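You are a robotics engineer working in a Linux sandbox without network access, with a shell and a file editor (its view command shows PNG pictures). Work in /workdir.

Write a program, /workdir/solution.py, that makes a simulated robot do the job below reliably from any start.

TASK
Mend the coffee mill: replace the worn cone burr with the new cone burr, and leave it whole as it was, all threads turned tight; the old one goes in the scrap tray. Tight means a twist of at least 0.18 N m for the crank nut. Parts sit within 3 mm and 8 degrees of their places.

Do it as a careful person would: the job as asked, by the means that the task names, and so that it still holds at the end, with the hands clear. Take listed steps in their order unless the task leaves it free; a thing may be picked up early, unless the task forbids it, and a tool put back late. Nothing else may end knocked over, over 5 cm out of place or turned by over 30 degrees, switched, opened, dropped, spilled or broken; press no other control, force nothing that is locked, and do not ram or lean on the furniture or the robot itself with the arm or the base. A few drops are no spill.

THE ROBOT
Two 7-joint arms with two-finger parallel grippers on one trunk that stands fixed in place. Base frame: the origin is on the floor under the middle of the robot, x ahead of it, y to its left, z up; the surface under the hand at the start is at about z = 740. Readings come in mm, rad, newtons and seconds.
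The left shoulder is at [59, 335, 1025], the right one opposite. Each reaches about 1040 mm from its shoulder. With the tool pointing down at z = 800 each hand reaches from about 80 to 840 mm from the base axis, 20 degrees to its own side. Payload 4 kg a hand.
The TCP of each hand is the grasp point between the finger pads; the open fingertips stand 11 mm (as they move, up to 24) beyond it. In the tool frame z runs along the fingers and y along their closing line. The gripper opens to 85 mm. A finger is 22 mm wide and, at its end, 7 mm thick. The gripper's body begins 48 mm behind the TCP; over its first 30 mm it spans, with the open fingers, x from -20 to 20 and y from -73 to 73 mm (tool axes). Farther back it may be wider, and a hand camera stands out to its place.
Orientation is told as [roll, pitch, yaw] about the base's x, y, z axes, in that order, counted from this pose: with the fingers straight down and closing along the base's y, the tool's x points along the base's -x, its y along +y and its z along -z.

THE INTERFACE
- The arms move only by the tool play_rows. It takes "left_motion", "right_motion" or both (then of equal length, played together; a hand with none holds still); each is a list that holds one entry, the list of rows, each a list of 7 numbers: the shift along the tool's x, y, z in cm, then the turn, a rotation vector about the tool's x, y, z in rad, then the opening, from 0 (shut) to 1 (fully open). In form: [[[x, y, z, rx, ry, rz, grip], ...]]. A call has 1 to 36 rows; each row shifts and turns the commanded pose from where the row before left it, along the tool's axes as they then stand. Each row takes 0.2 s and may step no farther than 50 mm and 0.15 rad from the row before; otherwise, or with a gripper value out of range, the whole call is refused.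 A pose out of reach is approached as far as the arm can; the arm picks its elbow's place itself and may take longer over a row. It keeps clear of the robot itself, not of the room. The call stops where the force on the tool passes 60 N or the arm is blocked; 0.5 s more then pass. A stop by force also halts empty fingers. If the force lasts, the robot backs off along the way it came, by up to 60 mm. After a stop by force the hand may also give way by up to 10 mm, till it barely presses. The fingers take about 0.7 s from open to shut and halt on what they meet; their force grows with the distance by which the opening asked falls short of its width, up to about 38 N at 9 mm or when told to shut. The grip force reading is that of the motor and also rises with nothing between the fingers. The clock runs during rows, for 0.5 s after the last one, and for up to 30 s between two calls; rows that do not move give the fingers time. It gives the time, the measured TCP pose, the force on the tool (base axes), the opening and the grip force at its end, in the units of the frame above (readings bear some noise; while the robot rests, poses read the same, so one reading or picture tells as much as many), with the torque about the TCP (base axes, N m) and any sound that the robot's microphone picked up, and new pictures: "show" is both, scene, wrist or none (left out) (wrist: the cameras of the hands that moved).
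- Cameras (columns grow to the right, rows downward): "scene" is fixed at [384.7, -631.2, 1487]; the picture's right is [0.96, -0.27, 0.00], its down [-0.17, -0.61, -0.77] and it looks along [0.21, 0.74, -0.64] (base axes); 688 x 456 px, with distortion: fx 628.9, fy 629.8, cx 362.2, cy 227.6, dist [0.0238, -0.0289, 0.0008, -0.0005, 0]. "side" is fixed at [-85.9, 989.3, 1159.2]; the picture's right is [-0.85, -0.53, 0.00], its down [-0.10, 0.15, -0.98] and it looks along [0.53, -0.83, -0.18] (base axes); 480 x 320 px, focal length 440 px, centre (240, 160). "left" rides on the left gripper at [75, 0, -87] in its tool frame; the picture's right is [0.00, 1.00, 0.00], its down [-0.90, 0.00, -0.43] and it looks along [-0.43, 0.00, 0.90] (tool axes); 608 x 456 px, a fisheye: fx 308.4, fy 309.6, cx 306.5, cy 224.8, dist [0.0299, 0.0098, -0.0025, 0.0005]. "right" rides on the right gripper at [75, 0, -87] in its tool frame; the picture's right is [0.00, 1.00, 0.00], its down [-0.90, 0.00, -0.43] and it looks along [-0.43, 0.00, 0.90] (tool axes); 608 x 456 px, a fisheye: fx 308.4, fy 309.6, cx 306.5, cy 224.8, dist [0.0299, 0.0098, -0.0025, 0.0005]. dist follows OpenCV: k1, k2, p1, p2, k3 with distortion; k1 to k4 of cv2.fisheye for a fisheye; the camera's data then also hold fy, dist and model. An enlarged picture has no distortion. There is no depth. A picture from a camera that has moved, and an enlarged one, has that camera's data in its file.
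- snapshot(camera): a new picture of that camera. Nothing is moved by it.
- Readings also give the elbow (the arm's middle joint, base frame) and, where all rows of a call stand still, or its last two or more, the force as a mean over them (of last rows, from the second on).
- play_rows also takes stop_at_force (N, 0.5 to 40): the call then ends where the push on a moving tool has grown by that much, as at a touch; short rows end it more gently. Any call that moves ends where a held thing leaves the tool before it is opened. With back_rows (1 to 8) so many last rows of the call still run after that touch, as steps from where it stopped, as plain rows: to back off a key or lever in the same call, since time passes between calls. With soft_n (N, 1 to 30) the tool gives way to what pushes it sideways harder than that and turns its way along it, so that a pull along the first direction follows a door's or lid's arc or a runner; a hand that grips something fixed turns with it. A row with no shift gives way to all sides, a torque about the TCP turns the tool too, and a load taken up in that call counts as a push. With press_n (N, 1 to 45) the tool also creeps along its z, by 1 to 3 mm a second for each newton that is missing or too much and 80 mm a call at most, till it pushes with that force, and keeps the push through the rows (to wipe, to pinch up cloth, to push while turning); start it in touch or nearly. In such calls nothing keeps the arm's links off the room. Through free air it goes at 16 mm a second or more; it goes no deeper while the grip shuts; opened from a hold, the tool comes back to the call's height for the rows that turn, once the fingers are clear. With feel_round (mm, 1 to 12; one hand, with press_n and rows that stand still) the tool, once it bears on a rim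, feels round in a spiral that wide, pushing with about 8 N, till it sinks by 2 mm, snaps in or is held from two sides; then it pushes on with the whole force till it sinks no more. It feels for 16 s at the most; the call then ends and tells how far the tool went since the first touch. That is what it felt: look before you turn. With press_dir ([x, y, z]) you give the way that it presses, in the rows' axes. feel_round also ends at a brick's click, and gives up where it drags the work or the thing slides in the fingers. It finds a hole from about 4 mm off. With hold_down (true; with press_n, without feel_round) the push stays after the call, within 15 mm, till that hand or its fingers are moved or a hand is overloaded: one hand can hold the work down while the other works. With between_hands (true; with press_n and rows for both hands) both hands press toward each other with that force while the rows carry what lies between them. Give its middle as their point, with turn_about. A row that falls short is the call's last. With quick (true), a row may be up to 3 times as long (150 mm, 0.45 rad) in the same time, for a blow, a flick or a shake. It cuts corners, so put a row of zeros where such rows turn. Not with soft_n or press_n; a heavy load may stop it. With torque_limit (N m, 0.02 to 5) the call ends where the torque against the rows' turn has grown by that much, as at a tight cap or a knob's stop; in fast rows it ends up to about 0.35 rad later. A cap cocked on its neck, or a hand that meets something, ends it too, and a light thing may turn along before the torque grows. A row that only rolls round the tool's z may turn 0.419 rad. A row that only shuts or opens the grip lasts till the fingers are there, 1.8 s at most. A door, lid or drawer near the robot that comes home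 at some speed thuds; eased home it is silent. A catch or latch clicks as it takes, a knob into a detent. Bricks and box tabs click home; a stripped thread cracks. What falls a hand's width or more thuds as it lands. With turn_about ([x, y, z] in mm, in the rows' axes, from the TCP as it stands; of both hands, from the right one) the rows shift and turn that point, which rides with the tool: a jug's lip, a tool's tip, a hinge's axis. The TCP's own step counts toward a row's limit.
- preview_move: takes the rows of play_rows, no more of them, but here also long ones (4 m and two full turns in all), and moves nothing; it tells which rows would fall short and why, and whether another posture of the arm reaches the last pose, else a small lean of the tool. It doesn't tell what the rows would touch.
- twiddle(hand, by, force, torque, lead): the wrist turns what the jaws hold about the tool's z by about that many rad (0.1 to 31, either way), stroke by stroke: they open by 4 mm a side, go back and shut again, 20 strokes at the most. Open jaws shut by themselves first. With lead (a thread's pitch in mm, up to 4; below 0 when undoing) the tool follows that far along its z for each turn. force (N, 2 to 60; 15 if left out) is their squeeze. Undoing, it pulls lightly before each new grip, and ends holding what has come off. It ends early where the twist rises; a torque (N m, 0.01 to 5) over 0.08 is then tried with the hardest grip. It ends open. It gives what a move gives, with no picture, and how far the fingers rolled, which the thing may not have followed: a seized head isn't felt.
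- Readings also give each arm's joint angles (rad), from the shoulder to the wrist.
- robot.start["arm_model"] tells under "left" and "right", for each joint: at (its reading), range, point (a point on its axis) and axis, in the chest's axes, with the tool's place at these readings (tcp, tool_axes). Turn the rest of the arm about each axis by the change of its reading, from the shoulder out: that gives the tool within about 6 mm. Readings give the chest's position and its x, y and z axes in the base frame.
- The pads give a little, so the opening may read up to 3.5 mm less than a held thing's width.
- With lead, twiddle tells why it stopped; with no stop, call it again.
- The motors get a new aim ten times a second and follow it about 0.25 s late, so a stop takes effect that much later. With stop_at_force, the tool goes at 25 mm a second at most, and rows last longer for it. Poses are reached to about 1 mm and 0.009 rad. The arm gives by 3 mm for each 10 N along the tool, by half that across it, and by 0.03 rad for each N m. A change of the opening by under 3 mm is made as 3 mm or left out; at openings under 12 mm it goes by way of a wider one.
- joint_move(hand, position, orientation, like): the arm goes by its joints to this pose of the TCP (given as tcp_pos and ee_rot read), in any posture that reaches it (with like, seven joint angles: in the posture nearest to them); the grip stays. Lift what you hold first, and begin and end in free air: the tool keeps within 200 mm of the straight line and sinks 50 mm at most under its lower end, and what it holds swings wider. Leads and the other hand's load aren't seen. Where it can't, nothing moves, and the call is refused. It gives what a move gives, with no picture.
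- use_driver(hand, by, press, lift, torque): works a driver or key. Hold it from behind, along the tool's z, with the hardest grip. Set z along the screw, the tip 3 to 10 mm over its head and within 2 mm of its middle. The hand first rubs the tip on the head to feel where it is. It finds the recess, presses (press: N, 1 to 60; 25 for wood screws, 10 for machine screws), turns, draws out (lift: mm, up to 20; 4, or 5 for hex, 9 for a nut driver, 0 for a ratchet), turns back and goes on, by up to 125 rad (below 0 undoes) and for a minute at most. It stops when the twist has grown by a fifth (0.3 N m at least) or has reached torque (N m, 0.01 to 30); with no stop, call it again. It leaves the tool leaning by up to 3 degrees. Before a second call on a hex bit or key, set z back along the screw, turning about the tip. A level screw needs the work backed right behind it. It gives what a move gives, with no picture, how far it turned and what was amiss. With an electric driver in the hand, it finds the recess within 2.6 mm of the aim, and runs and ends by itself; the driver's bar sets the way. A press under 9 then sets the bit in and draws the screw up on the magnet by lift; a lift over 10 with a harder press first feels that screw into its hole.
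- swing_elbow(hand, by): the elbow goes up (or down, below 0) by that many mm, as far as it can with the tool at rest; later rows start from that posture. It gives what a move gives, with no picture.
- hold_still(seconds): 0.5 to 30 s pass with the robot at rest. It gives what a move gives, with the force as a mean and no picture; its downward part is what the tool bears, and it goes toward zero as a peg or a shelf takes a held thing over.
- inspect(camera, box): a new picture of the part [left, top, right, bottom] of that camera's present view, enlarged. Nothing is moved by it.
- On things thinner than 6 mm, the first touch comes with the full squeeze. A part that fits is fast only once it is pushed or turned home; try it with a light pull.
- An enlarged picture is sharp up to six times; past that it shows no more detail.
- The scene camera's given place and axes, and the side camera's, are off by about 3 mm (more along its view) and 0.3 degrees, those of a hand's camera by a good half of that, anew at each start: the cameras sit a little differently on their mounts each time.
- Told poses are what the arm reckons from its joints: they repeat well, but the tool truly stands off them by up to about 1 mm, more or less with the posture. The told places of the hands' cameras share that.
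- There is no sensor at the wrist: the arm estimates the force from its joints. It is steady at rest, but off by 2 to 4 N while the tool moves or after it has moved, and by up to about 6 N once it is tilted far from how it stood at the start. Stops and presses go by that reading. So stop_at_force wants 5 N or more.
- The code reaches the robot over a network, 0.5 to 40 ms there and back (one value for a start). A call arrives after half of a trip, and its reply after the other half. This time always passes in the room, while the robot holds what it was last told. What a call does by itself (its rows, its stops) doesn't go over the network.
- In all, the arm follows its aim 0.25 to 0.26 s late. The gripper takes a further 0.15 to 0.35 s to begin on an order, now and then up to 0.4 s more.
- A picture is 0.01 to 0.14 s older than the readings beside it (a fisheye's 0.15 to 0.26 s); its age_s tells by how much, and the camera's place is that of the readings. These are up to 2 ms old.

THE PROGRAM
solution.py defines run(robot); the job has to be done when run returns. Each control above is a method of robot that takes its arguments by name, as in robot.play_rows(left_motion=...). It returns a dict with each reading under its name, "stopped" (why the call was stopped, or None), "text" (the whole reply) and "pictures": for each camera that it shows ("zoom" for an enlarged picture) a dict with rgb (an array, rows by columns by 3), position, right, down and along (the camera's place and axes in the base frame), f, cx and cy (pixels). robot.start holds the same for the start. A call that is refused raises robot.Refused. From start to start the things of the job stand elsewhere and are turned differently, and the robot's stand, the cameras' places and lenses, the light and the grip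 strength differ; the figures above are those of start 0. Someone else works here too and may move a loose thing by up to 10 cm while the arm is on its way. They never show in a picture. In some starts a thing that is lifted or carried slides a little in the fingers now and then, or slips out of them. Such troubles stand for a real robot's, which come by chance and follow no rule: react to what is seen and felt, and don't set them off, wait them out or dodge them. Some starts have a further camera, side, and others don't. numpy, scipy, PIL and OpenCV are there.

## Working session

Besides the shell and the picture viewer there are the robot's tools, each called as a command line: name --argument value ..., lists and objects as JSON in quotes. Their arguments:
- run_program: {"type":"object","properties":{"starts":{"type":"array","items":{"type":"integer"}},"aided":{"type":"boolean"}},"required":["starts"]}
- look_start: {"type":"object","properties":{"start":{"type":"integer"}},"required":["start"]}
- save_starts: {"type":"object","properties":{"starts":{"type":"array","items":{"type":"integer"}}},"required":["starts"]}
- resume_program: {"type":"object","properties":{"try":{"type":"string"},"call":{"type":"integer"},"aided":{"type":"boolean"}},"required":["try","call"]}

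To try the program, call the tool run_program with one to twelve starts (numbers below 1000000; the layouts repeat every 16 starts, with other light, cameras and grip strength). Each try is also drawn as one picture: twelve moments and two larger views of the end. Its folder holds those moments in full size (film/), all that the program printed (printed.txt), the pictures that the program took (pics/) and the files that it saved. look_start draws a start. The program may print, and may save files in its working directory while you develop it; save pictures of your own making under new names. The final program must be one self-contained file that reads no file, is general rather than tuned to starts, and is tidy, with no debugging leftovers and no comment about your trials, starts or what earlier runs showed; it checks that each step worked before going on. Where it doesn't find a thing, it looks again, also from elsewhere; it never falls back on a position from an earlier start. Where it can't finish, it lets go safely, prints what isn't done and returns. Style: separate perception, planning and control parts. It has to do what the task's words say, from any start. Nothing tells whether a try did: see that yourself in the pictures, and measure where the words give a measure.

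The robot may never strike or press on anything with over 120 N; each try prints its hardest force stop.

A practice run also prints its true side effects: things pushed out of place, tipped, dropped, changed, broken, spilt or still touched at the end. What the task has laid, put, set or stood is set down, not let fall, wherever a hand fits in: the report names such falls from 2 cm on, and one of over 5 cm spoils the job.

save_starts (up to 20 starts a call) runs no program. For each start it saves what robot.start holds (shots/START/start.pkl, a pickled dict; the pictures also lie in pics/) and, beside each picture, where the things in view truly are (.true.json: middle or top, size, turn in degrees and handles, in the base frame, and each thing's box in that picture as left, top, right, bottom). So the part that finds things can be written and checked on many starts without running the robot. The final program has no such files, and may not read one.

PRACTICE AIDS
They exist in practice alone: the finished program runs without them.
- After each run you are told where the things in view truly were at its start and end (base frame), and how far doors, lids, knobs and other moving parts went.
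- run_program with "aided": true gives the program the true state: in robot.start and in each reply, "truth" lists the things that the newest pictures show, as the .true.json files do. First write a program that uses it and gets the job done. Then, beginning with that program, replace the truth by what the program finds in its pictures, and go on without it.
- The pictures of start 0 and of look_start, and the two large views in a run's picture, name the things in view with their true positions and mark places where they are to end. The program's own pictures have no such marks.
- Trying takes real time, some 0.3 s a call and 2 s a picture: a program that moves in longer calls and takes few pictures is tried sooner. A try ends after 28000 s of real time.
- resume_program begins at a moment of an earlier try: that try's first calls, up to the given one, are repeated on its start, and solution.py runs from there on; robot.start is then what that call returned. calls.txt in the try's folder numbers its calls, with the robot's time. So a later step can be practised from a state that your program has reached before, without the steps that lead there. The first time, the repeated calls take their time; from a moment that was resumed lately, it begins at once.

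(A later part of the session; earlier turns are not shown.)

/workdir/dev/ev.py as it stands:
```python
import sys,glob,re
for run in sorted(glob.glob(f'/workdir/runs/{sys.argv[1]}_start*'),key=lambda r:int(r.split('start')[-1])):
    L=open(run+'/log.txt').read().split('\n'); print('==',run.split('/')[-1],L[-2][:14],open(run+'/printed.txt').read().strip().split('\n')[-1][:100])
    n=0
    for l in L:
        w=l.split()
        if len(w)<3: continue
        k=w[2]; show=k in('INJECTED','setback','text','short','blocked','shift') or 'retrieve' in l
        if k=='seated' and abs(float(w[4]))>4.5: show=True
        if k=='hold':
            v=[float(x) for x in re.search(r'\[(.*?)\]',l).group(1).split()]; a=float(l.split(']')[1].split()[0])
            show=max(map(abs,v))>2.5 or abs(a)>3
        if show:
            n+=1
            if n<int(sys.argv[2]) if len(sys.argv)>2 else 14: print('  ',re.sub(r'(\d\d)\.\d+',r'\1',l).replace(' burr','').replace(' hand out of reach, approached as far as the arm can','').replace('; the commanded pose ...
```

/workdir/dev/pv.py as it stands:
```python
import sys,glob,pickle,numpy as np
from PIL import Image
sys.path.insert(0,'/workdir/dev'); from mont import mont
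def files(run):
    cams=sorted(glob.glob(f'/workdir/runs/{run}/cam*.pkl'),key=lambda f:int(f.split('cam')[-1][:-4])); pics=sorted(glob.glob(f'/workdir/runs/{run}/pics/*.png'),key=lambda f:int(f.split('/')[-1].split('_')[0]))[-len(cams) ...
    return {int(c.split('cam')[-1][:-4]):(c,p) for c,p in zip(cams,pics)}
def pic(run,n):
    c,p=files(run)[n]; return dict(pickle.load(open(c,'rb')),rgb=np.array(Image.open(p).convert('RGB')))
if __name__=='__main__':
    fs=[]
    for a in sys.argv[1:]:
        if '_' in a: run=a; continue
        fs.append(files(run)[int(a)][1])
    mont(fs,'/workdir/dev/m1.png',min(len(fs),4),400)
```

run_program --starts '[1,2,7,9,10,11,12,13]' --aided true

```text
start 1: the program ran to its end; ended at 1649 s after 596 calls; force stops 0; side effects: none; picture: runs/052_start1/film.png
truly, at the start (base frame, mm): coffee mill middle [678.0, -29.0, 822.0], turned -145.0 degrees; cone burr middle [514.0, -56.0, 760.0], turned 49.0 degrees; ring burr middle [678.0, -29.0, 820.0], turned -145.0 degrees; mill hopper middle [678.0, -29.0, 855.0], turned -145.0 degrees; mill crank middle [644.0, -54.0, 903.0], turned -145.0 degrees; crank nut middle [678.0, -29.0, 903.0], turned -145.0 degrees; worn cone burr middle [678.0, -29.0, 826.0], turned -145.0 degrees; scrap tray top [516.0, 54.0, 744.0], turned -90.0 degrees; valve needle middle [611.0, 231.0, 798.0], turned -90.0 degrees; upper post middle [611.0, 278.0, 811.0], turned -90.0 degrees; tower shelf middle [421.0, 324.0, 760.0], turned -90.0 degrees; dome nut middle [341.0, 284.0, 749.0], turned -90.0 degrees; upper post middle [611.0, 324.0, 811.0], turned -90.0 degrees; tower shelf middle [511.0, 324.0, 760.0], turned -90.0 degrees; shelf rest middle [466.0, 324.0, 747.0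], turned -90.0 degrees; scrap tray middle [516.0, 54.0, 750.0], turned -90.0 degrees
truly, at the end (base frame, mm): coffee mill middle [678.0, -29.0, 822.0], turned -145.0 degrees; cone burr middle [678.0, -30.0, 826.0], turned 48.0 degrees; ring burr middle [678.0, -29.0, 820.0], turned -144.0 degrees; mill hopper middle [678.0, -30.0, 855.0], turned -144.0 degrees; mill crank middle [644.0, -53.0, 903.0], turned -146.0 degrees; crank nut middle [678.0, -29.0, 903.0], turned -161.0 degrees; worn cone burr middle [517.0, 54.0, 764.0], turned -129.0 degrees; scrap tray top [516.0, 54.0, 744.0], turned -90.0 degrees; scrap tray middle [516.0, 54.0, 750.0], turned -90.0 degrees; valve needle middle [611.0, 231.0, 798.0], turned -90.0 degrees; lower post middle [611.0, 416.0, 818.0], turned -90.0 degrees; tower base middle [536.0, 584.0, 761.0], turned -90.0 degrees; piston seal middle [531.0, -221.0, 744.0], turned -90.0 degrees; lower post middle [611.0, 370.0, 818.0], turned -90.0 degrees; upper post middle [611.0, 278.0, 811.0], turned -90.0 degrees; tower shelf middle [421.0, 324.0, 760.0], turned -90.0 degrees
Setback with the crank: a part slipped out of the fingers.
Setback with the crank: a part slipped out of the fingers.
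Setback with the crank: a part slipped out of the fingers.
Setback with the ring burr: a part slipped out of the fingers.
Setback with the hopper: a part slipped out of the fingers.
Setback with the crank nut: the crank nut is not between the fingers.
The mill is mended.

start 2: the program ran to its end; ended at 1446 s after 499 calls; force stops 0; side effects: none; picture: runs/052_start2/film.png
truly, at the start (base frame, mm): coffee mill middle [641.0, 39.0, 822.0], turned -69.0 degrees; cone burr middle [500.0, -150.0, 760.0], turned 129.0 degrees; ring burr middle [641.0, 39.0, 820.0], turned -69.0 degrees; mill hopper middle [641.0, 39.0, 855.0], turned -69.0 degrees; mill crank middle [656.0, 0.0, 903.0], turned -69.0 degrees; crank nut middle [641.0, 39.0, 903.0], turned -69.0 degrees; worn cone burr middle [641.0, 39.0, 826.0], turned -69.0 degrees; scrap tray top [485.0, -6.0, 744.0], turned 98.0 degrees; valve needle middle [611.0, 231.0, 798.0], turned -90.0 degrees; piston seal middle [531.0, -221.0, 744.0], turned -90.0 degrees; upper post middle [611.0, 278.0, 811.0], turned -90.0 degrees; tower shelf middle [421.0, 324.0, 760.0], turned -90.0 degrees; dome nut middle [341.0, 284.0, 749.0], turned -90.0 degrees; scrap tray middle [485.0, -6.0, 750.0], turned 98.0 degrees; piston seal middle [531.0, -306.0, 744.0], turned -90.0 degrees; upper post middle [611.0, 324.0, 811.0], turned -90.0 degrees
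truly, at the end (base frame, mm): coffee mill middle [641.0, 39.0, 822.0], turned -69.0 degrees; cone burr middle [641.0, 40.0, 826.0], turned 149.0 degrees; ring burr middle [641.0, 39.0, 820.0], turned -70.0 degrees; mill hopper middle [641.0, 39.0, 855.0], turned 111.0 degrees; mill crank middle [656.0, 0.0, 903.0], turned -70.0 degrees; crank nut middle [641.0, 39.0, 903.0], turned -98.0 degrees; worn cone burr middle [465.0, -15.0, 764.0], turned -82.0 degrees; scrap tray top [462.0, -16.0, 744.0], turned 90.0 degrees; scrap tray middle [462.0, -16.0, 750.0], turned 90.0 degrees; valve needle middle [611.0, 231.0, 798.0], turned -90.0 degrees; piston seal middle [531.0, -221.0, 744.0], turned -90.0 degrees; spare group head middle [606.0, -486.0, 819.0], turned -90.0 degrees; upper post middle [611.0, 278.0, 811.0], turned -90.0 degrees; spacer ring middle [621.0, -221.0, 744.0], turned -90.0 degrees; piston middle [716.0, -221.0, 804.0], turned -90.0 degrees; upper post middle [611.0, 324.0, 811.0], turned -90.0 degrees
Setback with the crank: a part slipped out of the fingers.
Setback with the hopper: a part slipped out of the fingers.
Setback with the hopper: a part slipped out of the fingers.
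The mill is mended.

start 7: the program ran to its end; ended at 1353 s after 504 calls; force stops 0; side effects: none; picture: runs/052_start7/film.png
truly, at the start (base frame, mm): coffee mill middle [657.0, -6.0, 822.0], turned -82.0 degrees; cone burr middle [480.0, -37.0, 760.0], turned -96.0 degrees; ring burr middle [657.0, -6.0, 820.0], turned -82.0 degrees; mill hopper middle [657.0, -6.0, 855.0], turned -82.0 degrees; mill crank middle [663.0, -48.0, 903.0], turned -82.0 degrees; crank nut middle [657.0, -6.0, 903.0], turned -82.0 degrees; worn cone burr middle [657.0, -6.0, 826.0], turned -82.0 degrees; scrap tray top [516.0, 104.0, 744.0], turned -90.0 degrees; valve needle middle [611.0, 281.0, 798.0], turned -90.0 degrees; scrap tray middle [516.0, 104.0, 750.0], turned -90.0 degrees; upper post middle [611.0, 328.0, 811.0], turned -90.0 degrees; tower shelf middle [421.0, 374.0, 760.0], turned -90.0 degrees; dome nut middle [341.0, 334.0, 749.0], turned -90.0 degrees; upper post middle [611.0, 374.0, 811.0], turned -90.0 degrees; tower shelf middle [511.0, 374.0, 760.0], turned -90.0 degrees; piston seal middle [531.0, -171.0, 744.0], turned -90.0 degrees
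truly, at the end (base frame, mm): coffee mill middle [657.0, -6.0, 822.0], turned -82.0 degrees; cone burr middle [658.0, -6.0, 826.0], turned -87.0 degrees; ring burr middle [658.0, -5.0, 820.0], turned -151.0 degrees; mill hopper middle [658.0, -6.0, 855.0], turned -82.0 degrees; mill crank middle [663.0, -47.0, 903.0], turned -82.0 degrees; crank nut middle [657.0, -6.0, 903.0], turned -101.0 degrees; worn cone burr middle [516.0, 105.0, 764.0], turned -72.0 degrees; scrap tray top [515.0, 104.0, 744.0], turned -90.0 degrees; scrap tray middle [515.0, 104.0, 750.0], turned -90.0 degrees; piston seal middle [531.0, -171.0, 744.0], turned -90.0 degrees; lower post middle [611.0, 466.0, 818.0], turned -90.0 degrees; lower post middle [611.0, 420.0, 818.0], turned -90.0 degrees; spacer ring middle [621.0, -171.0, 744.0], turned -90.0 degrees; tower shelf middle [421.0, 374.0, 760.0], turned -90.0 degrees; dome nut middle [341.0, 414.0, 749.0], turned -90.0 degrees; upper post middle [611.0, 374.0, 811.0], turned -90.0 degrees
Setback with the worn cone burr: a part slipped out of the fingers.
Setback with the new cone burr: a part slipped out of the fingers.
Setback with the new cone burr: the new cone burr has shifted in the fingers.
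Setback with the ring burr: a part slipped out of the fingers.
Setback with the ring burr: something is in the way of the ring burr.
The mill is mended.

start 9: the program ran to its end; ended at 2835 s after 1185 calls; force stops 0; side effects: cm worn was dropped, not set down; picture: runs/052_start9/film.png
truly, at the start (base frame, mm): coffee mill middle [686.0, 19.0, 822.0], turned -91.0 degrees; cone burr middle [481.0, 177.0, 760.0], turned 88.0 degrees; ring burr middle [686.0, 19.0, 820.0], turned -91.0 degrees; mill hopper middle [686.0, 19.0, 855.0], turned -91.0 degrees; mill crank middle [685.0, -23.0, 903.0], turned -91.0 degrees; crank nut middle [686.0, 19.0, 903.0], turned -91.0 degrees; worn cone burr middle [686.0, 19.0, 826.0], turned -91.0 degrees; scrap tray top [554.0, 90.0, 744.0], turned 95.0 degrees; scrap tray middle [554.0, 90.0, 750.0], turned 95.0 degrees; piston seal middle [531.0, -206.0, 744.0], turned -90.0 degrees; valve needle middle [611.0, 331.0, 798.0], turned -90.0 degrees; piston seal middle [531.0, -121.0, 744.0], turned -90.0 degrees; upper post middle [611.0, 378.0, 811.0], turned -90.0 degrees; piston collar middle [621.0, -206.0, 748.0], turned -90.0 degrees; spacer ring middle [621.0, -121.0, 744.0], turned -90.0 degrees; dome nut middle [341.0, 384.0, 749.0], turned -90.0 degrees
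truly, at the end (base frame, mm): coffee mill middle [686.0, 19.0, 822.0], turned -91.0 degrees; cone burr middle [686.0, 19.0, 826.0], turned 42.0 degrees; ring burr middle [685.0, 18.0, 820.0], turned -86.0 degrees; mill hopper middle [686.0, 18.0, 855.0], turned 89.0 degrees; mill crank middle [685.0, -23.0, 903.0], turned -92.0 degrees; crank nut middle [686.0, 19.0, 903.0], turned -124.0 degrees; worn cone burr middle [614.0, 77.0, 770.0], turned -92.0 degrees; scrap tray top [551.0, 94.0, 744.0], turned 95.0 degrees; scrap tray middle [551.0, 94.0, 750.0], turned 95.0 degrees; piston seal middle [531.0, -121.0, 744.0], turned -90.0 degrees; spacer ring middle [621.0, -121.0, 744.0], turned -90.0 degrees; piston seal middle [531.0, -206.0, 744.0], turned -90.0 degrees; piston middle [716.0, -121.0, 804.0], turned -90.0 degrees; piston collar middle [621.0, -206.0, 748.0], turned -90.0 degrees; spare group head middle [606.0, -386.0, 819.0], turned -90.0 degrees; cylinder liner middle [716.0, -211.0, 772.0], turned -90.0 degrees
Setback with the hopper: a part slipped out of the fingers.
Setback with the hopper: a part slipped out of the fingers.
Setback with the worn cone burr: a part slipped out of the fingers.
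Setback with the worn cone burr: something is in the way of the worn cone burr.
Setback with the worn cone burr: something is in the way of the worn cone burr.
Setback with the crank: the crank is not where it was.
Setback with the crank: the crank cannot be taken where it stands.
Setback with the crank: the crank did not go down to its seat.
Setback with the crank: the crank has shifted in the fingers.
Not done: the worn cone burr is not in the scrap tray.

start 10: the program ran to its end; ended at 1627 s after 634 calls; force stops 0; side effects: cm ring was dropped, not set down; cm nut was dropped, not set down; picture: runs/052_start10/film.png
truly, at the start (base frame, mm): coffee mill middle [656.0, 94.0, 822.0], turned -81.0 degrees; cone burr middle [473.0, -7.0, 760.0], turned -89.0 degrees; ring burr middle [656.0, 94.0, 820.0], turned -81.0 degrees; mill hopper middle [656.0, 94.0, 855.0], turned -81.0 degrees; mill crank middle [663.0, 52.0, 903.0], turned -81.0 degrees; crank nut middle [656.0, 94.0, 903.0], turned -81.0 degrees; worn cone burr middle [656.0, 94.0, 826.0], turned -81.0 degrees; scrap tray top [516.0, 104.0, 744.0], turned -90.0 degrees; valve needle middle [611.0, 281.0, 798.0], turned -90.0 degrees; upper post middle [611.0, 328.0, 811.0], turned -90.0 degrees; upper post middle [611.0, 374.0, 811.0], turned -90.0 degrees; lower post middle [611.0, 420.0, 818.0], turned -90.0 degrees; tower shelf middle [421.0, 374.0, 760.0], turned -90.0 degrees; piston seal middle [531.0, -171.0, 744.0], turned -90.0 degrees; tower shelf middle [511.0, 374.0, 760.0], turned -90.0 degrees; shelf rest middle [466.0, 374.0, 747.0], turned -90.0 degrees
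truly, at the end (base frame, mm): coffee mill middle [656.0, 94.0, 822.0], turned -81.0 degrees; cone burr middle [656.0, 94.0, 826.0], turned -44.0 degrees; ring burr middle [656.0, 93.0, 820.0], turned -12.0 degrees; mill hopper middle [656.0, 94.0, 855.0], turned -82.0 degrees; mill crank middle [662.0, 53.0, 903.0], turned -82.0 degrees; crank nut middle [656.0, 94.0, 903.0], turned -71.0 degrees; worn cone burr middle [517.0, 102.0, 764.0], turned -95.0 degrees; scrap tray top [516.0, 104.0, 744.0], turned -90.0 degrees; scrap tray middle [516.0, 104.0, 750.0], turned -90.0 degrees; piston seal middle [531.0, -171.0, 744.0], turned -90.0 degrees; spacer ring middle [621.0, -171.0, 744.0], turned -90.0 degrees; valve needle middle [611.0, 281.0, 798.0], turned -90.0 degrees; spare group head middle [606.0, -436.0, 819.0], turned -90.0 degrees; piston middle [716.0, -171.0, 804.0], turned -90.0 degrees; piston seal middle [531.0, -256.0, 744.0], turned -90.0 degrees; piston collar middle [621.0, -256.0, 748.0], turned -90.0 degrees
Setback with the crank nut: a part slipped out of the fingers.
Setback with the ring burr: a part slipped out of the fingers.
Setback with the ring burr: a part slipped out of the fingers.
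Setback with the ring burr: a part slipped out of the fingers.
Setback with the worn cone burr: the worn cone burr did not come off.
Setback with the new cone burr: the new cone burr is not between the fingers.
Setback with the new cone burr: something is in the way of the new cone burr.
The mill is mended.

start 11: the program ran to its end; ended at 1754 s after 790 calls; force stops 0; side effects: scrap tray was pushed out of place; scrap tray was dropped, not set down; picture: runs/052_start11/film.png
truly, at the start (base frame, mm): coffee mill middle [703.0, -85.0, 822.0], turned -103.0 degrees; cone burr middle [567.0, 59.0, 760.0], turned -5.0 degrees; ring burr middle [703.0, -85.0, 820.0], turned -103.0 degrees; mill hopper middle [703.0, -85.0, 855.0], turned -103.0 degrees; mill crank middle [693.0, -126.0, 903.0], turned -103.0 degrees; crank nut middle [703.0, -85.0, 903.0], turned -103.0 degrees; worn cone burr middle [703.0, -85.0, 826.0], turned -103.0 degrees; scrap tray top [528.0, -76.0, 744.0], turned -69.0 degrees; piston seal middle [581.0, -306.0, 744.0], turned -90.0 degrees; piston seal middle [581.0, -221.0, 744.0], turned -90.0 degrees; piston collar middle [671.0, -306.0, 748.0], turned -90.0 degrees; scrap tray middle [528.0, -76.0, 750.0], turned -69.0 degrees; spacer ring middle [671.0, -221.0, 744.0], turned -90.0 degrees; spare group head middle [656.0, -486.0, 819.0], turned -90.0 degrees; dome nut middle [391.0, 284.0, 749.0], turned -90.0 degrees; cylinder liner middle [766.0, -311.0, 772.0], turned -90.0 degrees
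truly, at the end (base frame, mm): coffee mill middle [703.0, -85.0, 822.0], turned -103.0 degrees; cone burr middle [703.0, -85.0, 826.0], turned -22.0 degrees; ring burr middle [703.0, -85.0, 820.0], turned -105.0 degrees; mill hopper middle [703.0, -85.0, 855.0], turned -102.0 degrees; mill crank middle [289.0, -208.0, 748.0], turned 89.0 degrees; crank nut middle [494.0, 43.0, 749.0], turned -81.0 degrees; worn cone burr middle [434.0, -115.0, 756.0], turned 155.0 degrees; scrap tray top [413.0, -105.0, 744.0], turned -40.0 degrees; scrap tray middle [413.0, -105.0, 750.0], turned -40.0 degrees; valve needle middle [661.0, 231.0, 798.0], turned -90.0 degrees; piston seal middle [581.0, -221.0, 744.0], turned -90.0 degrees; dome nut middle [391.0, 364.0, 749.0], turned -90.0 degrees; lower post middle [661.0, 416.0, 818.0], turned -90.0 degrees; tower base middle [586.0, 584.0, 761.0], turned -90.0 degrees; tower shelf middle [471.0, 324.0, 760.0], turned -90.0 degrees; lower post middle [661.0, 370.0, 818.0], turned -90.0 degrees
Setback with the hopper: the hopper is not where it was.
Setback with the crank: a part slipped out of the fingers.
Setback with the crank: something is in the way of the crank.
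Setback with the crank: a part slipped out of the fingers.
Setback with the crank: something is in the way of the crank.
Setback with the crank: something is in the way of the crank.
Setback with the crank: something is in the way of the crank.
Setback with the crank: something is in the way of the crank.
Setback with the crank: something is in the way of the crank.
Setback with the crank: something is in the way of the crank.
Setback with the crank: something is in the way of the crank.
Setback with the crank: something is in the way of the crank.
Gave up: something is in the way of the crank.
Not done: the crank is not fitted properly; the crank nut is not fitted properly.

start 12: the program ran to its end; ended at 1277 s after 464 calls; force stops 0; side effects: cm nut was dropped, not set down; picture: runs/052_start12/film.png
truly, at the start (base frame, mm): coffee mill middle [685.0, -74.0, 822.0], turned -81.0 degrees; cone burr middle [575.0, 76.0, 760.0], turned 50.0 degrees; ring burr middle [685.0, -74.0, 820.0], turned -81.0 degrees; mill hopper middle [685.0, -74.0, 855.0], turned -81.0 degrees; mill crank middle [692.0, -116.0, 903.0], turned -81.0 degrees; crank nut middle [685.0, -74.0, 903.0], turned -81.0 degrees; worn cone burr middle [685.0, -74.0, 826.0], turned -81.0 degrees; scrap tray top [525.0, -121.0, 744.0], turned -79.0 degrees; piston seal middle [581.0, -306.0, 744.0], turned -90.0 degrees; valve needle middle [661.0, 231.0, 798.0], turned -90.0 degrees; dome nut middle [391.0, 284.0, 749.0], turned -90.0 degrees; piston seal middle [581.0, -221.0, 744.0], turned -90.0 degrees; tower shelf middle [471.0, 324.0, 760.0], turned -90.0 degrees; upper post middle [661.0, 278.0, 811.0], turned -90.0 degrees; scrap tray middle [525.0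, -121.0, 750.0], turned -79.0 degrees; shelf rest middle [516.0, 324.0, 747.0], turned -90.0 degrees
truly, at the end (base frame, mm): coffee mill middle [685.0, -74.0, 822.0], turned -81.0 degrees; cone burr middle [685.0, -74.0, 826.0], turned 43.0 degrees; ring burr middle [686.0, -74.0, 820.0], turned -81.0 degrees; mill hopper middle [685.0, -74.0, 855.0], turned -81.0 degrees; mill crank middle [692.0, -115.0, 903.0], turned -81.0 degrees; crank nut middle [685.0, -74.0, 903.0], turned 71.0 degrees; worn cone burr middle [528.0, -119.0, 764.0], turned -86.0 degrees; scrap tray top [525.0, -121.0, 744.0], turned -79.0 degrees; scrap tray middle [525.0, -121.0, 750.0], turned -79.0 degrees; valve needle middle [661.0, 231.0, 798.0], turned -90.0 degrees; piston seal middle [581.0, -221.0, 744.0], turned -90.0 degrees; dome nut middle [391.0, 364.0, 749.0], turned -90.0 degrees; lower post middle [661.0, 416.0, 818.0], turned -90.0 degrees; tower base middle [586.0, 584.0, 761.0], turned -90.0 degrees; tower shelf middle [471.0, 324.0, 760.0], turned -90.0 degrees; lower post middle [661.0, 370.0, 818.0], turned -90.0 degrees
Setback with the crank nut: a part slipped out of the fingers.
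Setback with the crank nut: a part slipped out of the fingers.
Setback with the crank nut: a part slipped out of the fingers.
Setback with the hopper: the hopper is not where it was.
The mill is mended.

start 13: the program ran to its end; ended at 1176 s after 436 calls; force stops 0; side effects: none; picture: runs/052_start13/film.png
truly, at the start (base frame, mm): coffee mill middle [671.0, 53.0, 822.0], turned -99.0 degrees; cone burr middle [517.0, -96.0, 760.0], turned 55.0 degrees; ring burr middle [671.0, 53.0, 820.0], turned -99.0 degrees; mill hopper middle [671.0, 53.0, 855.0], turned -99.0 degrees; mill crank middle [664.0, 12.0, 903.0], turned -99.0 degrees; crank nut middle [671.0, 53.0, 903.0], turned -99.0 degrees; worn cone burr middle [671.0, 53.0, 826.0], turned -99.0 degrees; scrap tray top [484.0, -2.0, 744.0], turned -83.0 degrees; valve needle middle [611.0, 231.0, 798.0], turned -90.0 degrees; scrap tray middle [484.0, -2.0, 750.0], turned -83.0 degrees; tower shelf middle [421.0, 324.0, 760.0], turned -90.0 degrees; upper post middle [611.0, 278.0, 811.0], turned -90.0 degrees; piston seal middle [531.0, -221.0, 744.0], turned -90.0 degrees; dome nut middle [341.0, 284.0, 749.0], turned -90.0 degrees; tower shelf middle [511.0, 324.0, 760.0], turned -90.0 degrees; upper post middle [611.0, 324.0, 811.0], turned -90.0 degrees
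truly, at the end (base frame, mm): coffee mill middle [671.0, 53.0, 822.0], turned -99.0 degrees; cone burr middle [672.0, 53.0, 826.0], turned 107.0 degrees; ring burr middle [672.0, 54.0, 820.0], turned -97.0 degrees; mill hopper middle [672.0, 53.0, 855.0], turned -99.0 degrees; mill crank middle [664.0, 12.0, 903.0], turned -100.0 degrees; crank nut middle [671.0, 53.0, 903.0], turned -119.0 degrees; worn cone burr middle [487.0, -5.0, 764.0], turned -108.0 degrees; scrap tray top [483.0, -6.0, 744.0], turned -85.0 degrees; scrap tray middle [483.0, -6.0, 750.0], turned -85.0 degrees; valve needle middle [611.0, 231.0, 798.0], turned -90.0 degrees; piston seal middle [531.0, -224.0, 744.0], turned -89.0 degrees; spare group head middle [606.0, -486.0, 819.0], turned -90.0 degrees; upper post middle [611.0, 278.0, 811.0], turned -90.0 degrees; spacer ring middle [621.0, -221.0, 744.0], turned -90.0 degrees; piston middle [716.0, -221.0, 804.0], turned -90.0 degrees; upper post middle [611.0, 324.0, 811.0], turned -90.0 degrees
Setback with the crank nut: a part slipped out of the fingers.
Setback with the hopper: a part slipped out of the fingers.
Setback with the new cone burr: the new cone burr is not where it was.
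Setback with the new cone burr: a part slipped out of the fingers.
The mill is mended.
```

```bash
cd /workdir; python3 dev/ev.py 052 42 | cut -c1-150 | awk '/^==/{p=($2~/start(9|11)$/)} p'; grep -B3 "not where it was" runs/052_start1[123]/log.txt runs/052_start9/log.txt | cut -c1-150
```

```text
== 052_start9 1182 2835s end Not done: the worn cone burr is not in the scrap tray.
   95 400s hold crank [-0.12 0.00 -2.53] -0.63  <T 685 -22 z913 y-91 t0>
   120 448s INJECTED DROP [548 -42 983] 
   120 452s setback hopper a part slipped out of the fingers  <T 685 19 z914 y-91 t0>
   124 456s STEP hopper retrieve  <T 398 -73 z714 y-42 t70>
   141 485s shift hopper left [381 -87 807] [-2.46 -0.30 0.00] True 285  <T 398 -73 z714 y-42 t70>
   149 507s INJECTED DROP [379 -88 975] 
   149 510s setback hopper a part slipped out of the fingers  <T 398 -73 z714 y-42 t70>
   153 519s STEP hopper retrieve  <T 435 -33 z740 y-9 t0>
   206 610s INJECTED DROP [549 95 966] 
   206 613s setback worn cone a part slipped out of the fingers  <T 685 19 z915 y-92 t0>
   210 618s STEP worn cone retrieve  <T 613 75 z745 y-95 t37>
   303 812s STEP worn cone retrieve  <T 613 75 z745 y-95 t37>
   399 1037s text feel_round the left tool went since the first touch: [-2.1, 0.8, -6.0] / stopped in row 3 (left hand): it sank and bears again, or i
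   402 1045s STEP worn cone retrieve  <T 613 75 z745 y-94 t37>
   498 1246s STEP worn cone retrieve  <T 613 75 z745 y-94 t37>
   571 1412s shift worn cone right [394 -14 766] [-0.24 -0.60 0.00] True 1385  <T 613 75 z745 y-94 t37>
   580 1439s setback worn cone something is in the way of the worn cone  <T 613 75 z745 y-94 t37>
   586 1454s STEP worn cone retrieve  <T 613 75 z745 y-94 t37>
   670 1608s shift worn cone left [383 -11 767] [-0.17 -0.30 0.00] False 1722  <T 613 75 z745 y-94 t37>
   677 1624s setback worn cone something is in the way of the worn cone  <T 613 75 z745 y-94 t37>
   683 1639s STEP worn cone retrieve  <T 613 75 z745 y-94 t37>
   770 1796s setback crank the crank is not where it was  <T 358 22 z734 y-60 t77>
   777 1812s STEP crank retrieve  <T 358 22 z734 y-60 t77>
   798 1860s shift crank right [375 -16 773] [0.54 0.33 -0.00] False 7.49  <T 358 22 z734 y-60 t77>
   812 1894s STEP crank retrieve  <T 358 22 z734 y-60 t77>
   834 1944s shift crank right [421 110 769] [1.03 1.00 -0.00] True 2.34  <T 396 151 z734 y-33 t77>
   853 1988s setback crank the crank cannot be taken where it stands  <T 432 -17 z740 y-58 t0>
   857 1994s STEP crank retrieve  <T 432 -17 z740 y-58 t0>
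   880 2043s shift crank right [454 -50 777] [0.54 0.33 -0.00] False 0.86  <T 432 -17 z740 y-58 t0>
   920 2112s hold crank [-1.70 0.04 8.12] 2.07  <T 685 -23 z883 y-90 t3>
   920 2112s setback crank the crank did not go down to its seat  <T 685 -23 z883 y-90 t3>
   952 2169s blocked [679 -61 920] [1.07 -3.04 0.17]  [0.00 -3.00 -0.10] 
   953 2169s setback crank the crank has shifted in the fingers  <T 686 -24 z883 y-90 t8>
   990 2242s STEP worn cone retrieve  <T 613 76 z745 y-94 t37>
   1086 2623s STEP worn cone retrieve  <T 613 76 z745 y-94 t37>
== 052_start11 788 1754s end  Not done: the crank is not fitted properly; the crank nut is not fitted properly.
   62 301s blocked [703 -85 932] [-0.30 0.00 -5.55]  [-2.00 0.40 -7.10] 
   217 632s setback hopper the hopper is not where it was  <T 426 -284 z740 y-158 t0>
   223 645s STEP hopper retrieve  <T 426 -284 z740 y-158 t0>
   277 736s INJECTED DROP [496 -46 965] 
   277 740s setback crank a part slipped out of the fingers  <T 363 56 z740 y-33 t0>
   281 745s STEP crank retrieve  <T 501 -60 z720 y135 t137>
   301 780s shift crank right [479 -25 776] [0.60 -0.30 -0.00] False 277  <T 501 -60 z720 y135 t137>
   308 798s setback crank something is in the way of the crank  <T 501 -60 z720 y135 t137>
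   314 811s STEP crank retrieve  <T 501 -60 z720 y135 t137>
   334 846s shift crank right [482 -23 774] [0.60 0.00 -0.00] False 290  <T 501 -60 z720 y135 t137>
   345 876s INJECTED DROP [363 -77 877] 
   345 879s setback crank a part slipped out of the fingers  <T 501 -60 z720 y135 t137>
   351 890s STEP crank retrieve  <T 291 -220 z712 y90 t161>
   390 951s shift crank right [298 -262 777] [0.04 -0.60 -0.00] False 737  <T 291 -220 z712 y90 t161>
   397 969s setback crank something is in the way of the crank  <T 291 -220 z712 y90 t161>
   403 984s STEP crank retrieve  <T 291 -220 z712 y90 t161>
   443 1052s shift crank right [286 -181 777] [0.04 -0.30 -0.00] False 1183  <T 291 -220 z712 y90 t161>
   450 1069s setback crank something is in the way of the crank  <T 291 -220 z712 y90 t161>
   456 1084s STEP crank retrieve  <T 291 -219 z712 y90 t161>
   494 1143s shift crank right [288 -181 777] [3.18 0.33 -0.00] False 1657  <T 291 -219 z712 y90 t161>
   502 1167s setback crank something is in the way of the crank  <T 291 -219 z712 y90 t161>
   509 1186s STEP crank retrieve  <T 291 -219 z712 y90 t161>
   550 1251s shift crank left [290 -181 774] [0.04 0.00 -0.00] False 1258  <T 291 -219 z712 y90 t161>
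   559 1278s setback crank something is in the way of the crank  <T 291 -219 z712 y90 t161>
   565 1293s STEP crank retrieve  <T 292 -215 z712 y89 t161>
   607 1367s shift crank right [301 -177 776] [3.11 0.66 -0.00] True 2286  <T 292 -215 z712 y89 t161>
   615 1391s setback crank something is in the way of the crank  <T 292 -215 z712 y89 t161>
   622 1410s STEP crank retrieve  <T 291 -215 z712 y89 t161>
   664 1481s shift crank left [292 -177 777] [-0.03 -0.30 -0.00] False 1330  <T 291 -215 z712 y89 t161>
   673 1508s setback crank something is in the way of the crank  <T 291 -215 z712 y89 t161>
   679 1523s STEP crank retrieve  <T 291 -212 z712 y86 t155>
   719 1603s shift crank left [295 -175 779] [-0.03 0.33 0.00] True 2066  <T 291 -212 z712 y86 t155>
   728 1630s setback crank something is in the way of the crank  <T 291 -212 z712 y86 t155>
   734 1645s STEP crank retrieve  <T 289 -208 z712 y89 t161>
   777 1725s shift crank right [290 -171 777] [-0.03 -0.30 -0.00] False 1468  <T 289 -208 z712 y89 t161>
   784 1742s setback crank something is in the way of the crank  <T 289 -208 z712 y89 t161>
runs/052_start11/log.txt-211 623s STEP hopper put_on  <T 470 -256 z740 y-158 t0>
runs/052_start11/log.txt-214 627s pick hopper -0.62 78.78  <T 470 -256 z740 y-158 t0>
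runs/052_start11/log.txt-217 632s measure hopper [458.69 -265.45 739.12] 0.11 0.38 0.92  <T 426 -284 z740 y-158 t0>
runs/052_start11/log.txt:217 632s setback hopper the hopper is not where it was  <T 426 -284 z740 y-158 t0>
--
runs/052_start12/log.txt-298 792s STEP hopper put_on  <T 481 -279 z740 y-138 t0>
runs/052_start12/log.txt-301 796s pick hopper -0.67 78.75  <T 481 -279 z740 y-138 t0>
runs/052_start12/log.txt-304 802s measure hopper [479.02 -278.43 738.75] 0.07 0.37 0.92  <T 402 -275 z740 y-136 t0>
runs/052_start12/log.txt:304 802s setback hopper the hopper is not where it was  <T 402 -275 z740 y-136 t0>
--
runs/052_start13/log.txt-189 543s STEP new cone burr put_on  <T 517 -96 z740 y55 t0>
runs/052_start13/log.txt-191 545s pick new cone burr -0.75 0.00  <T 517 -96 z740 y55 t0>
runs/052_start13/log.txt-194 550s measure new cone burr [518.16 -107.07 746.65] 0.01 0.18 0.93  <T 532 -162 z740 y54 t0>
runs/052_start13/log.txt:194 550s setback new cone burr the new cone burr is not where it was  <T 532 -162 z740 y54 t0>
--
runs/052_start9/log.txt-764 1780s STEP crank put_on  <T 358 22 z734 y-60 t77>
runs/052_start9/log.txt-767 1788s pick crank 0.78 1175.18  <T 358 22 z734 y-60 t77>
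runs/052_start9/log.txt-770 1796s measure crank [383.49 38.47 741.08] 0.07 0.26 0.93  <T 358 22 z734 y-60 t77>
runs/052_start9/log.txt:770 1796s setback crank the crank is not where it was  <T 358 22 z734 y-60 t77>
```

```bash
cd /workdir; awk '$1>=210 && $1<=272' runs/052_start9/log.txt | grep -vE "mill \[" | awk '$3=="cover" || ($3=="recognise" && $7~/\[[56]/ && $8+0>0 && $8+0<130)' | cut -c1-130 | head -40;  awk '$1>=281 && $1<=392' runs/052_start11/log.txt | grep -vE "mill \[" | grep -E "cover|shift|grip|recognise crank \[[2-5]" | cut -c1-130 | head -30
```

```text
216 619s recognise worn cone burr [651.30 54.81 814.71] [658.10 56.51 814.71] 0.00 103.71 0.40 1.50  <T 613 75 z745 y-95 t37>
222 625s recognise worn cone burr [600.00 80.00 739.71] [617.57 77.73 739.71] 112.30 103.71 0.57 1.65  <T 613 75 z745 y-95 t37>
223 625s cover worn cone burr [0.16 0.21 0.14 0.17 0.00]  <T 613 75 z745 y-95 t37>
231 630s recognise worn cone burr [600.00 76.00 739.71] [620.97 77.70 739.71] 104.28 103.71 0.61 1.65  <T 613 75 z745 y-95 t37>
231 630s cover worn cone burr [0.18 0.09 0.10 0.17 0.17 0.07]  <T 613 75 z745 y-95 t37>
235 635s recognise worn cone burr [618.00 102.00 739.71] [619.13 85.00 739.71] 128.34 103.71 0.61 1.63  <T 613 75 z745 y-95 t37>
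237 635s cover worn cone burr [0.06 0.13 0.08 0.00]  <T 613 75 z745 y-95 t37>
247 640s cover worn cone burr [0.43 0.00 0.27 0.53 0.12 0.09 0.00 0.06]  <T 613 75 z745 y-95 t37>
257 650s recognise worn cone burr [651.28 54.91 814.71] [657.51 56.61 814.71] 0.00 103.71 0.39 1.50  <T 613 75 z745 y-95 t37>
264 682s recognise worn cone burr [600.00 80.00 739.71] [618.13 78.30 739.71] 112.30 103.71 0.59 1.64  <T 613 75 z745 y-95 t37>
264 682s cover worn cone burr [0.17 0.00 0.24 0.15 0.18]  <T 613 75 z745 y-95 t37>
272 708s recognise worn cone burr [598.00 76.00 739.71] [621.23 77.70 739.71] 104.28 103.71 0.61 1.65  <T 613 75 z745 y-95 t37>
272 708s cover worn cone burr [0.43 0.22 0.09 0.13 0.00 0.07]  <T 613 75 z745 y-95 t37>
291 756s recognise crank [496.00 -62.00 743.39] [494.23 -62.00 743.39] 124.33 76.78 0.57 1.38  <T 501 -60 z720 y135 t137>
292 756s cover crank [0.41 0.00]  <T 501 -60 z720 y135 t137>
295 762s recognise crank [496.00 -60.00 743.39] [494.23 -60.00 743.39] 124.33 76.78 0.60 1.32  <T 501 -60 z720 y135 t137>
296 762s recognise crank [538.00 -120.00 739.39] [493.83 -59.93 739.39] 124.33 76.78 0.59 1.31  <T 501 -60 z720 y135 t137>
296 762s cover crank [0.42 0.43]  <T 501 -60 z720 y135 t137>
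299 770s recognise crank [494.23 -60.00 743.39] [497.77 -61.77 743.39] 124.33 76.78 0.59 1.38  <T 501 -60 z720 y135 t137>
301 780s shift crank right [479.51 -25.80 776.73] [0.60 -0.30 -0.00] False 277.93  <T 501 -60 z720 y135 t137>
324 823s recognise crank [472.00 -30.00 739.39] [500.27 -56.50 739.39] 136.36 76.78 0.58 1.13  <T 501 -60 z720 y135 t137>
325 823s recognise crank [508.00 -94.00 743.39] [493.87 -62.20 743.39] 124.33 76.78 0.57 1.39  <T 501 -60 z720 y135 t137>
325 823s cover crank [0.65 0.42]  <T 501 -60 z720 y135 t137>
328 829s recognise crank [496.00 -58.00 743.39] [494.23 -59.77 743.39] 124.33 76.78 0.60 1.32  <T 501 -60 z720 y135 t137>
329 829s recognise crank [538.00 -118.00 739.39] [493.83 -59.70 739.39] 124.33 76.78 0.60 1.31  <T 501 -60 z720 y135 t137>
329 829s cover crank [0.44 0.44]  <T 501 -60 z720 y135 t137>
332 837s recognise crank [494.23 -59.77 743.39] [497.77 -61.53 743.39] 124.33 76.78 0.60 1.38  <T 501 -60 z720 y135 t137>
334 846s shift crank right [482.44 -23.56 774.53] [0.60 0.00 -0.00] False 290.94  <T 501 -60 z720 y135 t137>
341 868s grip crank 28.30 39.70 [0.76 -0.14 0.57]  <T 501 -60 z720 y135 t137>
361 901s recognise crank [408.00 -108.00 739.39] [432.73 -85.03 739.39] 312.83 76.78 0.48 2.04  <T 291 -220 z712 y90 t161>
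362 901s recognise crank [282.00 -256.00 739.39] [213.10 -250.70 739.39] 396.58 0.00 0.50 1.06  <T 291 -220 z712 y90 t161>
363 901s recognise crank [290.00 -182.00 739.39] [240.53 -229.70 739.39] 396.58 0.00 0.49 1.06  <T 291 -220 z712 y90 t161>
365 901s recognise crank [334.00 -108.00 739.39] [402.90 -123.90 739.39] 320.86 -76.78 0.42 2.36  <T 291 -220 z712 y90 t161>
366 901s recognise crank [422.00 -180.00 739.39] [402.57 -123.47 739.39] 320.86 -76.78 0.42 2.37  <T 291 -220 z712 y90 t161>
367 901s recognise crank [394.00 -36.00 739.39] [432.87 -85.47 739.39] 312.83 76.78 0.48 2.02  <T 291 -220 z712 y90 t161>
368 901s recognise crank [482.00 -108.00 739.39] [432.53 -85.03 739.39] 312.83 76.78 0.47 2.04  <T 291 -220 z712 y90 t161>
368 901s cover crank [0.89 0.00 0.00 0.00 0.96 0.97 0.89 0.89]  <T 291 -220 z712 y90 t161>
371 917s recognise crank [410.00 -108.00 739.39] [427.67 -79.73 739.39] 144.39 -76.78 0.45 1.87  <T 291 -220 z712 y90 t161>
372 917s recognise crank [484.00 -110.00 739.39] [427.47 -81.73 739.39] 148.40 -76.78 0.43 2.21  <T 291 -220 z712 y90 t161>
373 917s recognise crank [396.00 -36.00 739.39] [427.80 -80.17 739.39] 144.39 -76.78 0.44 1.95  <T 291 -220 z712 y90 t161>
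374 917s recognise crank [336.00 -108.00 739.39] [376.63 -145.10 739.39] 316.85 76.78 0.47 1.24  <T 291 -220 z712 y90 t161>
374 917s cover crank [0.82 0.87 0.84 0.56]  <T 291 -220 z712 y90 t161>
377 925s recognise crank [408.00 -102.00 739.39] [434.50 -84.33 739.39] 312.83 76.78 0.44 1.59  <T 291 -220 z712 y90 t161>
```

```bash
cd /workdir; python3 dev/pv.py 052_start9 222 231 235 052_start11 299 332 388 441 435
```

```text
(no output)
```

View /workdir/dev/m1.png

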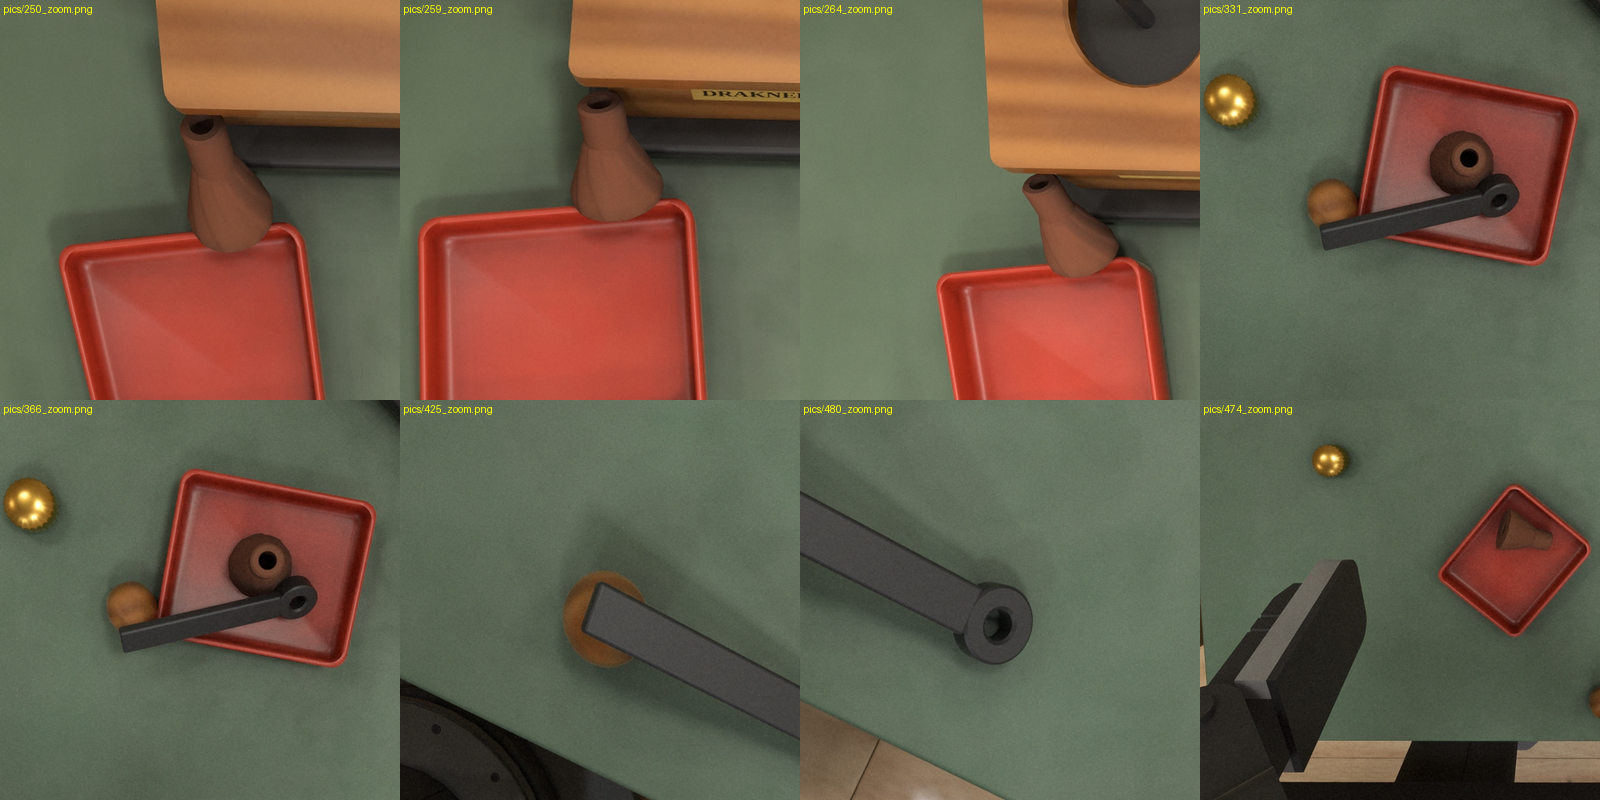

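```bash
cd /workdir; grep -B7 -E "did not come off|cone burr is not between|way of the new" runs/052_start10/log.txt | cut -c1-170; echo; grep -B6 "nut is not between" runs/052_start1/log.txt | cut -c1-170; echo; grep -E "tray|INJ|shift" runs/052_start2/log.txt | cut -c1-150; echo; grep -B5 -E "shifted in|way of the ring" runs/052_start7/log.txt | cut -c1-170
```

```text
338 874s measure ring burr [348.70 -27.75 739.50] 0.73 0.70 1.08  <T 350 -28 z740 y-86 t0>
338 874s faces ring burr 0.72 0.43  <T 350 -28 z740 y-86 t0>
338 874s STEP worn cone burr take_off  <T 656 94 z806 y-81 t0>
341 879s tray [518.00 102.00 739.62] 0.96 2.69 
346 885s mill [656.89 93.45 739.59] 8.47 0.98 0.98  <T 656 94 z740 y-81 t0>
348 887s shaft [656.80 93.21 739.62] 0.95 1.00  <T 656 94 z740 y-81 t0>
351 894s grip worn cone burr 14.80 42.80 [0.51 -0.08 0.24]  <T 656 94 z806 y-81 t0>
354 898s setback worn cone burr the worn cone burr did not come off  <T 656 94 z806 y-81 t0>
--
386 951s lowered worn cone burr -0.13 [1.90 2.10 -0.20]  <T 655 95 z914 y-90 t0>
389 953s measure worn cone burr [517.42 101.17 742.29] 0.83 0.92 1.79  <T 517 102 z744 y-95 t0>
392 958s tray [518.00 102.00 739.62] 0.96 2.56 
392 958s STEP new cone burr put_on  <T 473 -7 z740 y-89 t0>
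394 960s pick new cone burr -0.69 0.00  <T 473 -7 z740 y-89 t0>
397 966s measure new cone burr [472.83 -7.56 739.00] 1.00 1.00 0.96  <T 473 -7 z740 y-89 t0>
400 971s grip new cone burr 0.00 33.30 [-0.16 0.22 -0.36]  <T 473 -7 z740 y-89 t0>
401 972s setback new cone burr the new cone burr is not between the fingers  <T 473 -7 z740 y-89 t0>
--
421 993s cover new cone burr [0.19 0.28 0.00 0.00 0.05 0.00]  <T 444 -63 z740 y-90 t0>
424 1000s recognise new cone burr [444.47 -62.63 739.62] [443.90 -62.63 739.62] 0.00 0.00 0.61 0.97  <T 444 -63 z740 y-90 t0>
425 1000s measure new cone burr [443.92 -63.21 738.29] 0.99 0.99 0.97  <T 444 -63 z740 y-90 t0>
427 1008s STEP new cone burr put_on  <T 444 -63 z740 y-90 t0>
429 1009s pick new cone burr -1.20 33.93  <T 444 -63 z740 y-90 t0>
432 1016s measure new cone burr [443.96 -63.13 739.29] 1.00 1.00 0.98  <T 444 -63 z740 y-90 t0>
436 1022s blocked [441.77 -57.49 793.36] [1.03 -0.51 3.54]  [-0.80 3.10 7.00] 
436 1022s setback new cone burr something is in the way of the new cone burr  <T 444 -63 z740 y-90 t0>

476 1205s hold crank [-0.57 -0.00 0.41] -0.22  <T 644 -54 z884 y-145 t1>
478 1209s STEP crank nut put_on  <T 470 -111 z740 y-142 t0>
483 1224s pick crank nut 0.50 0.00  <T 470 -111 z740 y-142 t0>
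486 1229s measure crank nut [470.55 -111.50 739.99] 0.90 0.33 1.42  <T 470 -111 z740 y-142 t0>
486 1229s mouth crank nut 0.38  <T 470 -111 z740 y-142 t0>
489 1236s grip crank nut 0.00 28.20 [-0.35 -0.20 -0.71]  <T 470 -111 z740 y-142 t0>
490 1238s setback crank nut the crank nut is not between the fingers  <T 470 -111 z740 y-142 t0>

19 34s tray [486.00 -6.00 739.27] 0.95 2.06 
96 406s INJECTED DROP [363.00 47.50 825.00] 
129 483s shift crank right [401.16 95.76 772.51] [-0.16 -0.60 0.00] True 1014.66  <T 396 136 z734 y-101 t77>
162 556s INJECTED DROP [533.10 -4.20 983.00] 
187 601s shift hopper left [470.59 -47.50 814.50] [0.43 -0.60 -0.00] True 166.49  <T 470 -48 z744 y-163 t180>
227 700s shift hopper right [439.89 -472.08 806.61] [-1.22 -0.60 0.00] True 91.98  <T 430 -444 z721 y-40 t70>
269 802s tray [464.00 -14.00 739.27] 0.95 2.19 
290 840s tray [464.00 -14.00 739.27] 0.95 2.18 
337 934s INJECTED DROP [522.00 107.70 984.00] 
489 1429s STEP worn cone burr check_tray  <T 465 -15 z744 y-82 t0>
491 1432s tray [464.00 -14.00 739.27] 0.93 2.20 

194 561s STEP new cone burr take_off  <T 644 -17 z806 y-97 t17>
199 569s mill [657.69 -6.04 740.03] 8.10 0.84 0.86  <T 657 -6 z740 y-82 t0>
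201 571s shaft [657.77 -5.95 739.90] 0.91 0.99  <T 657 -6 z740 y-82 t0>
204 579s grip new cone burr 15.60 31.70 [-0.66 -1.24 0.16]  <T 644 -17 z806 y-97 t17>
206 584s measure new cone burr [650.35 -12.48 919.78] 0.37 0.37 1.19  <T 643 -16 z915 y-97 t16>
206 584s setback new cone burr the new cone burr has shifted in the fingers  <T 643 -16 z915 y-97 t16>
--
274 690s recognise ring burr [688.13 34.68 814.90] [663.86 30.94 814.90] 184.49 90.00 0.37 1.59  <T 586 76 z729 y-2 t90>
277 696s recognise ring burr [592.00 86.00 739.90] [586.40 75.73 739.90] 0.00 90.00 0.59 1.12  <T 586 76 z729 y-2 t90>
277 696s cover ring burr [0.69]  <T 586 76 z729 y-2 t90>
280 700s recognise ring burr [586.40 75.73 739.90] [585.47 75.73 739.90] 356.95 90.00 0.59 1.12  <T 586 76 z729 y-2 t90>
282 708s shift ring burr right [585.32 72.94 781.57] [1.52 0.33 0.00] False 950.21  <T 586 76 z729 y-2 t90>
289 727s setback ring burr something is in the way of the ring burr  <T 586 76 z729 y-2 t90>
```

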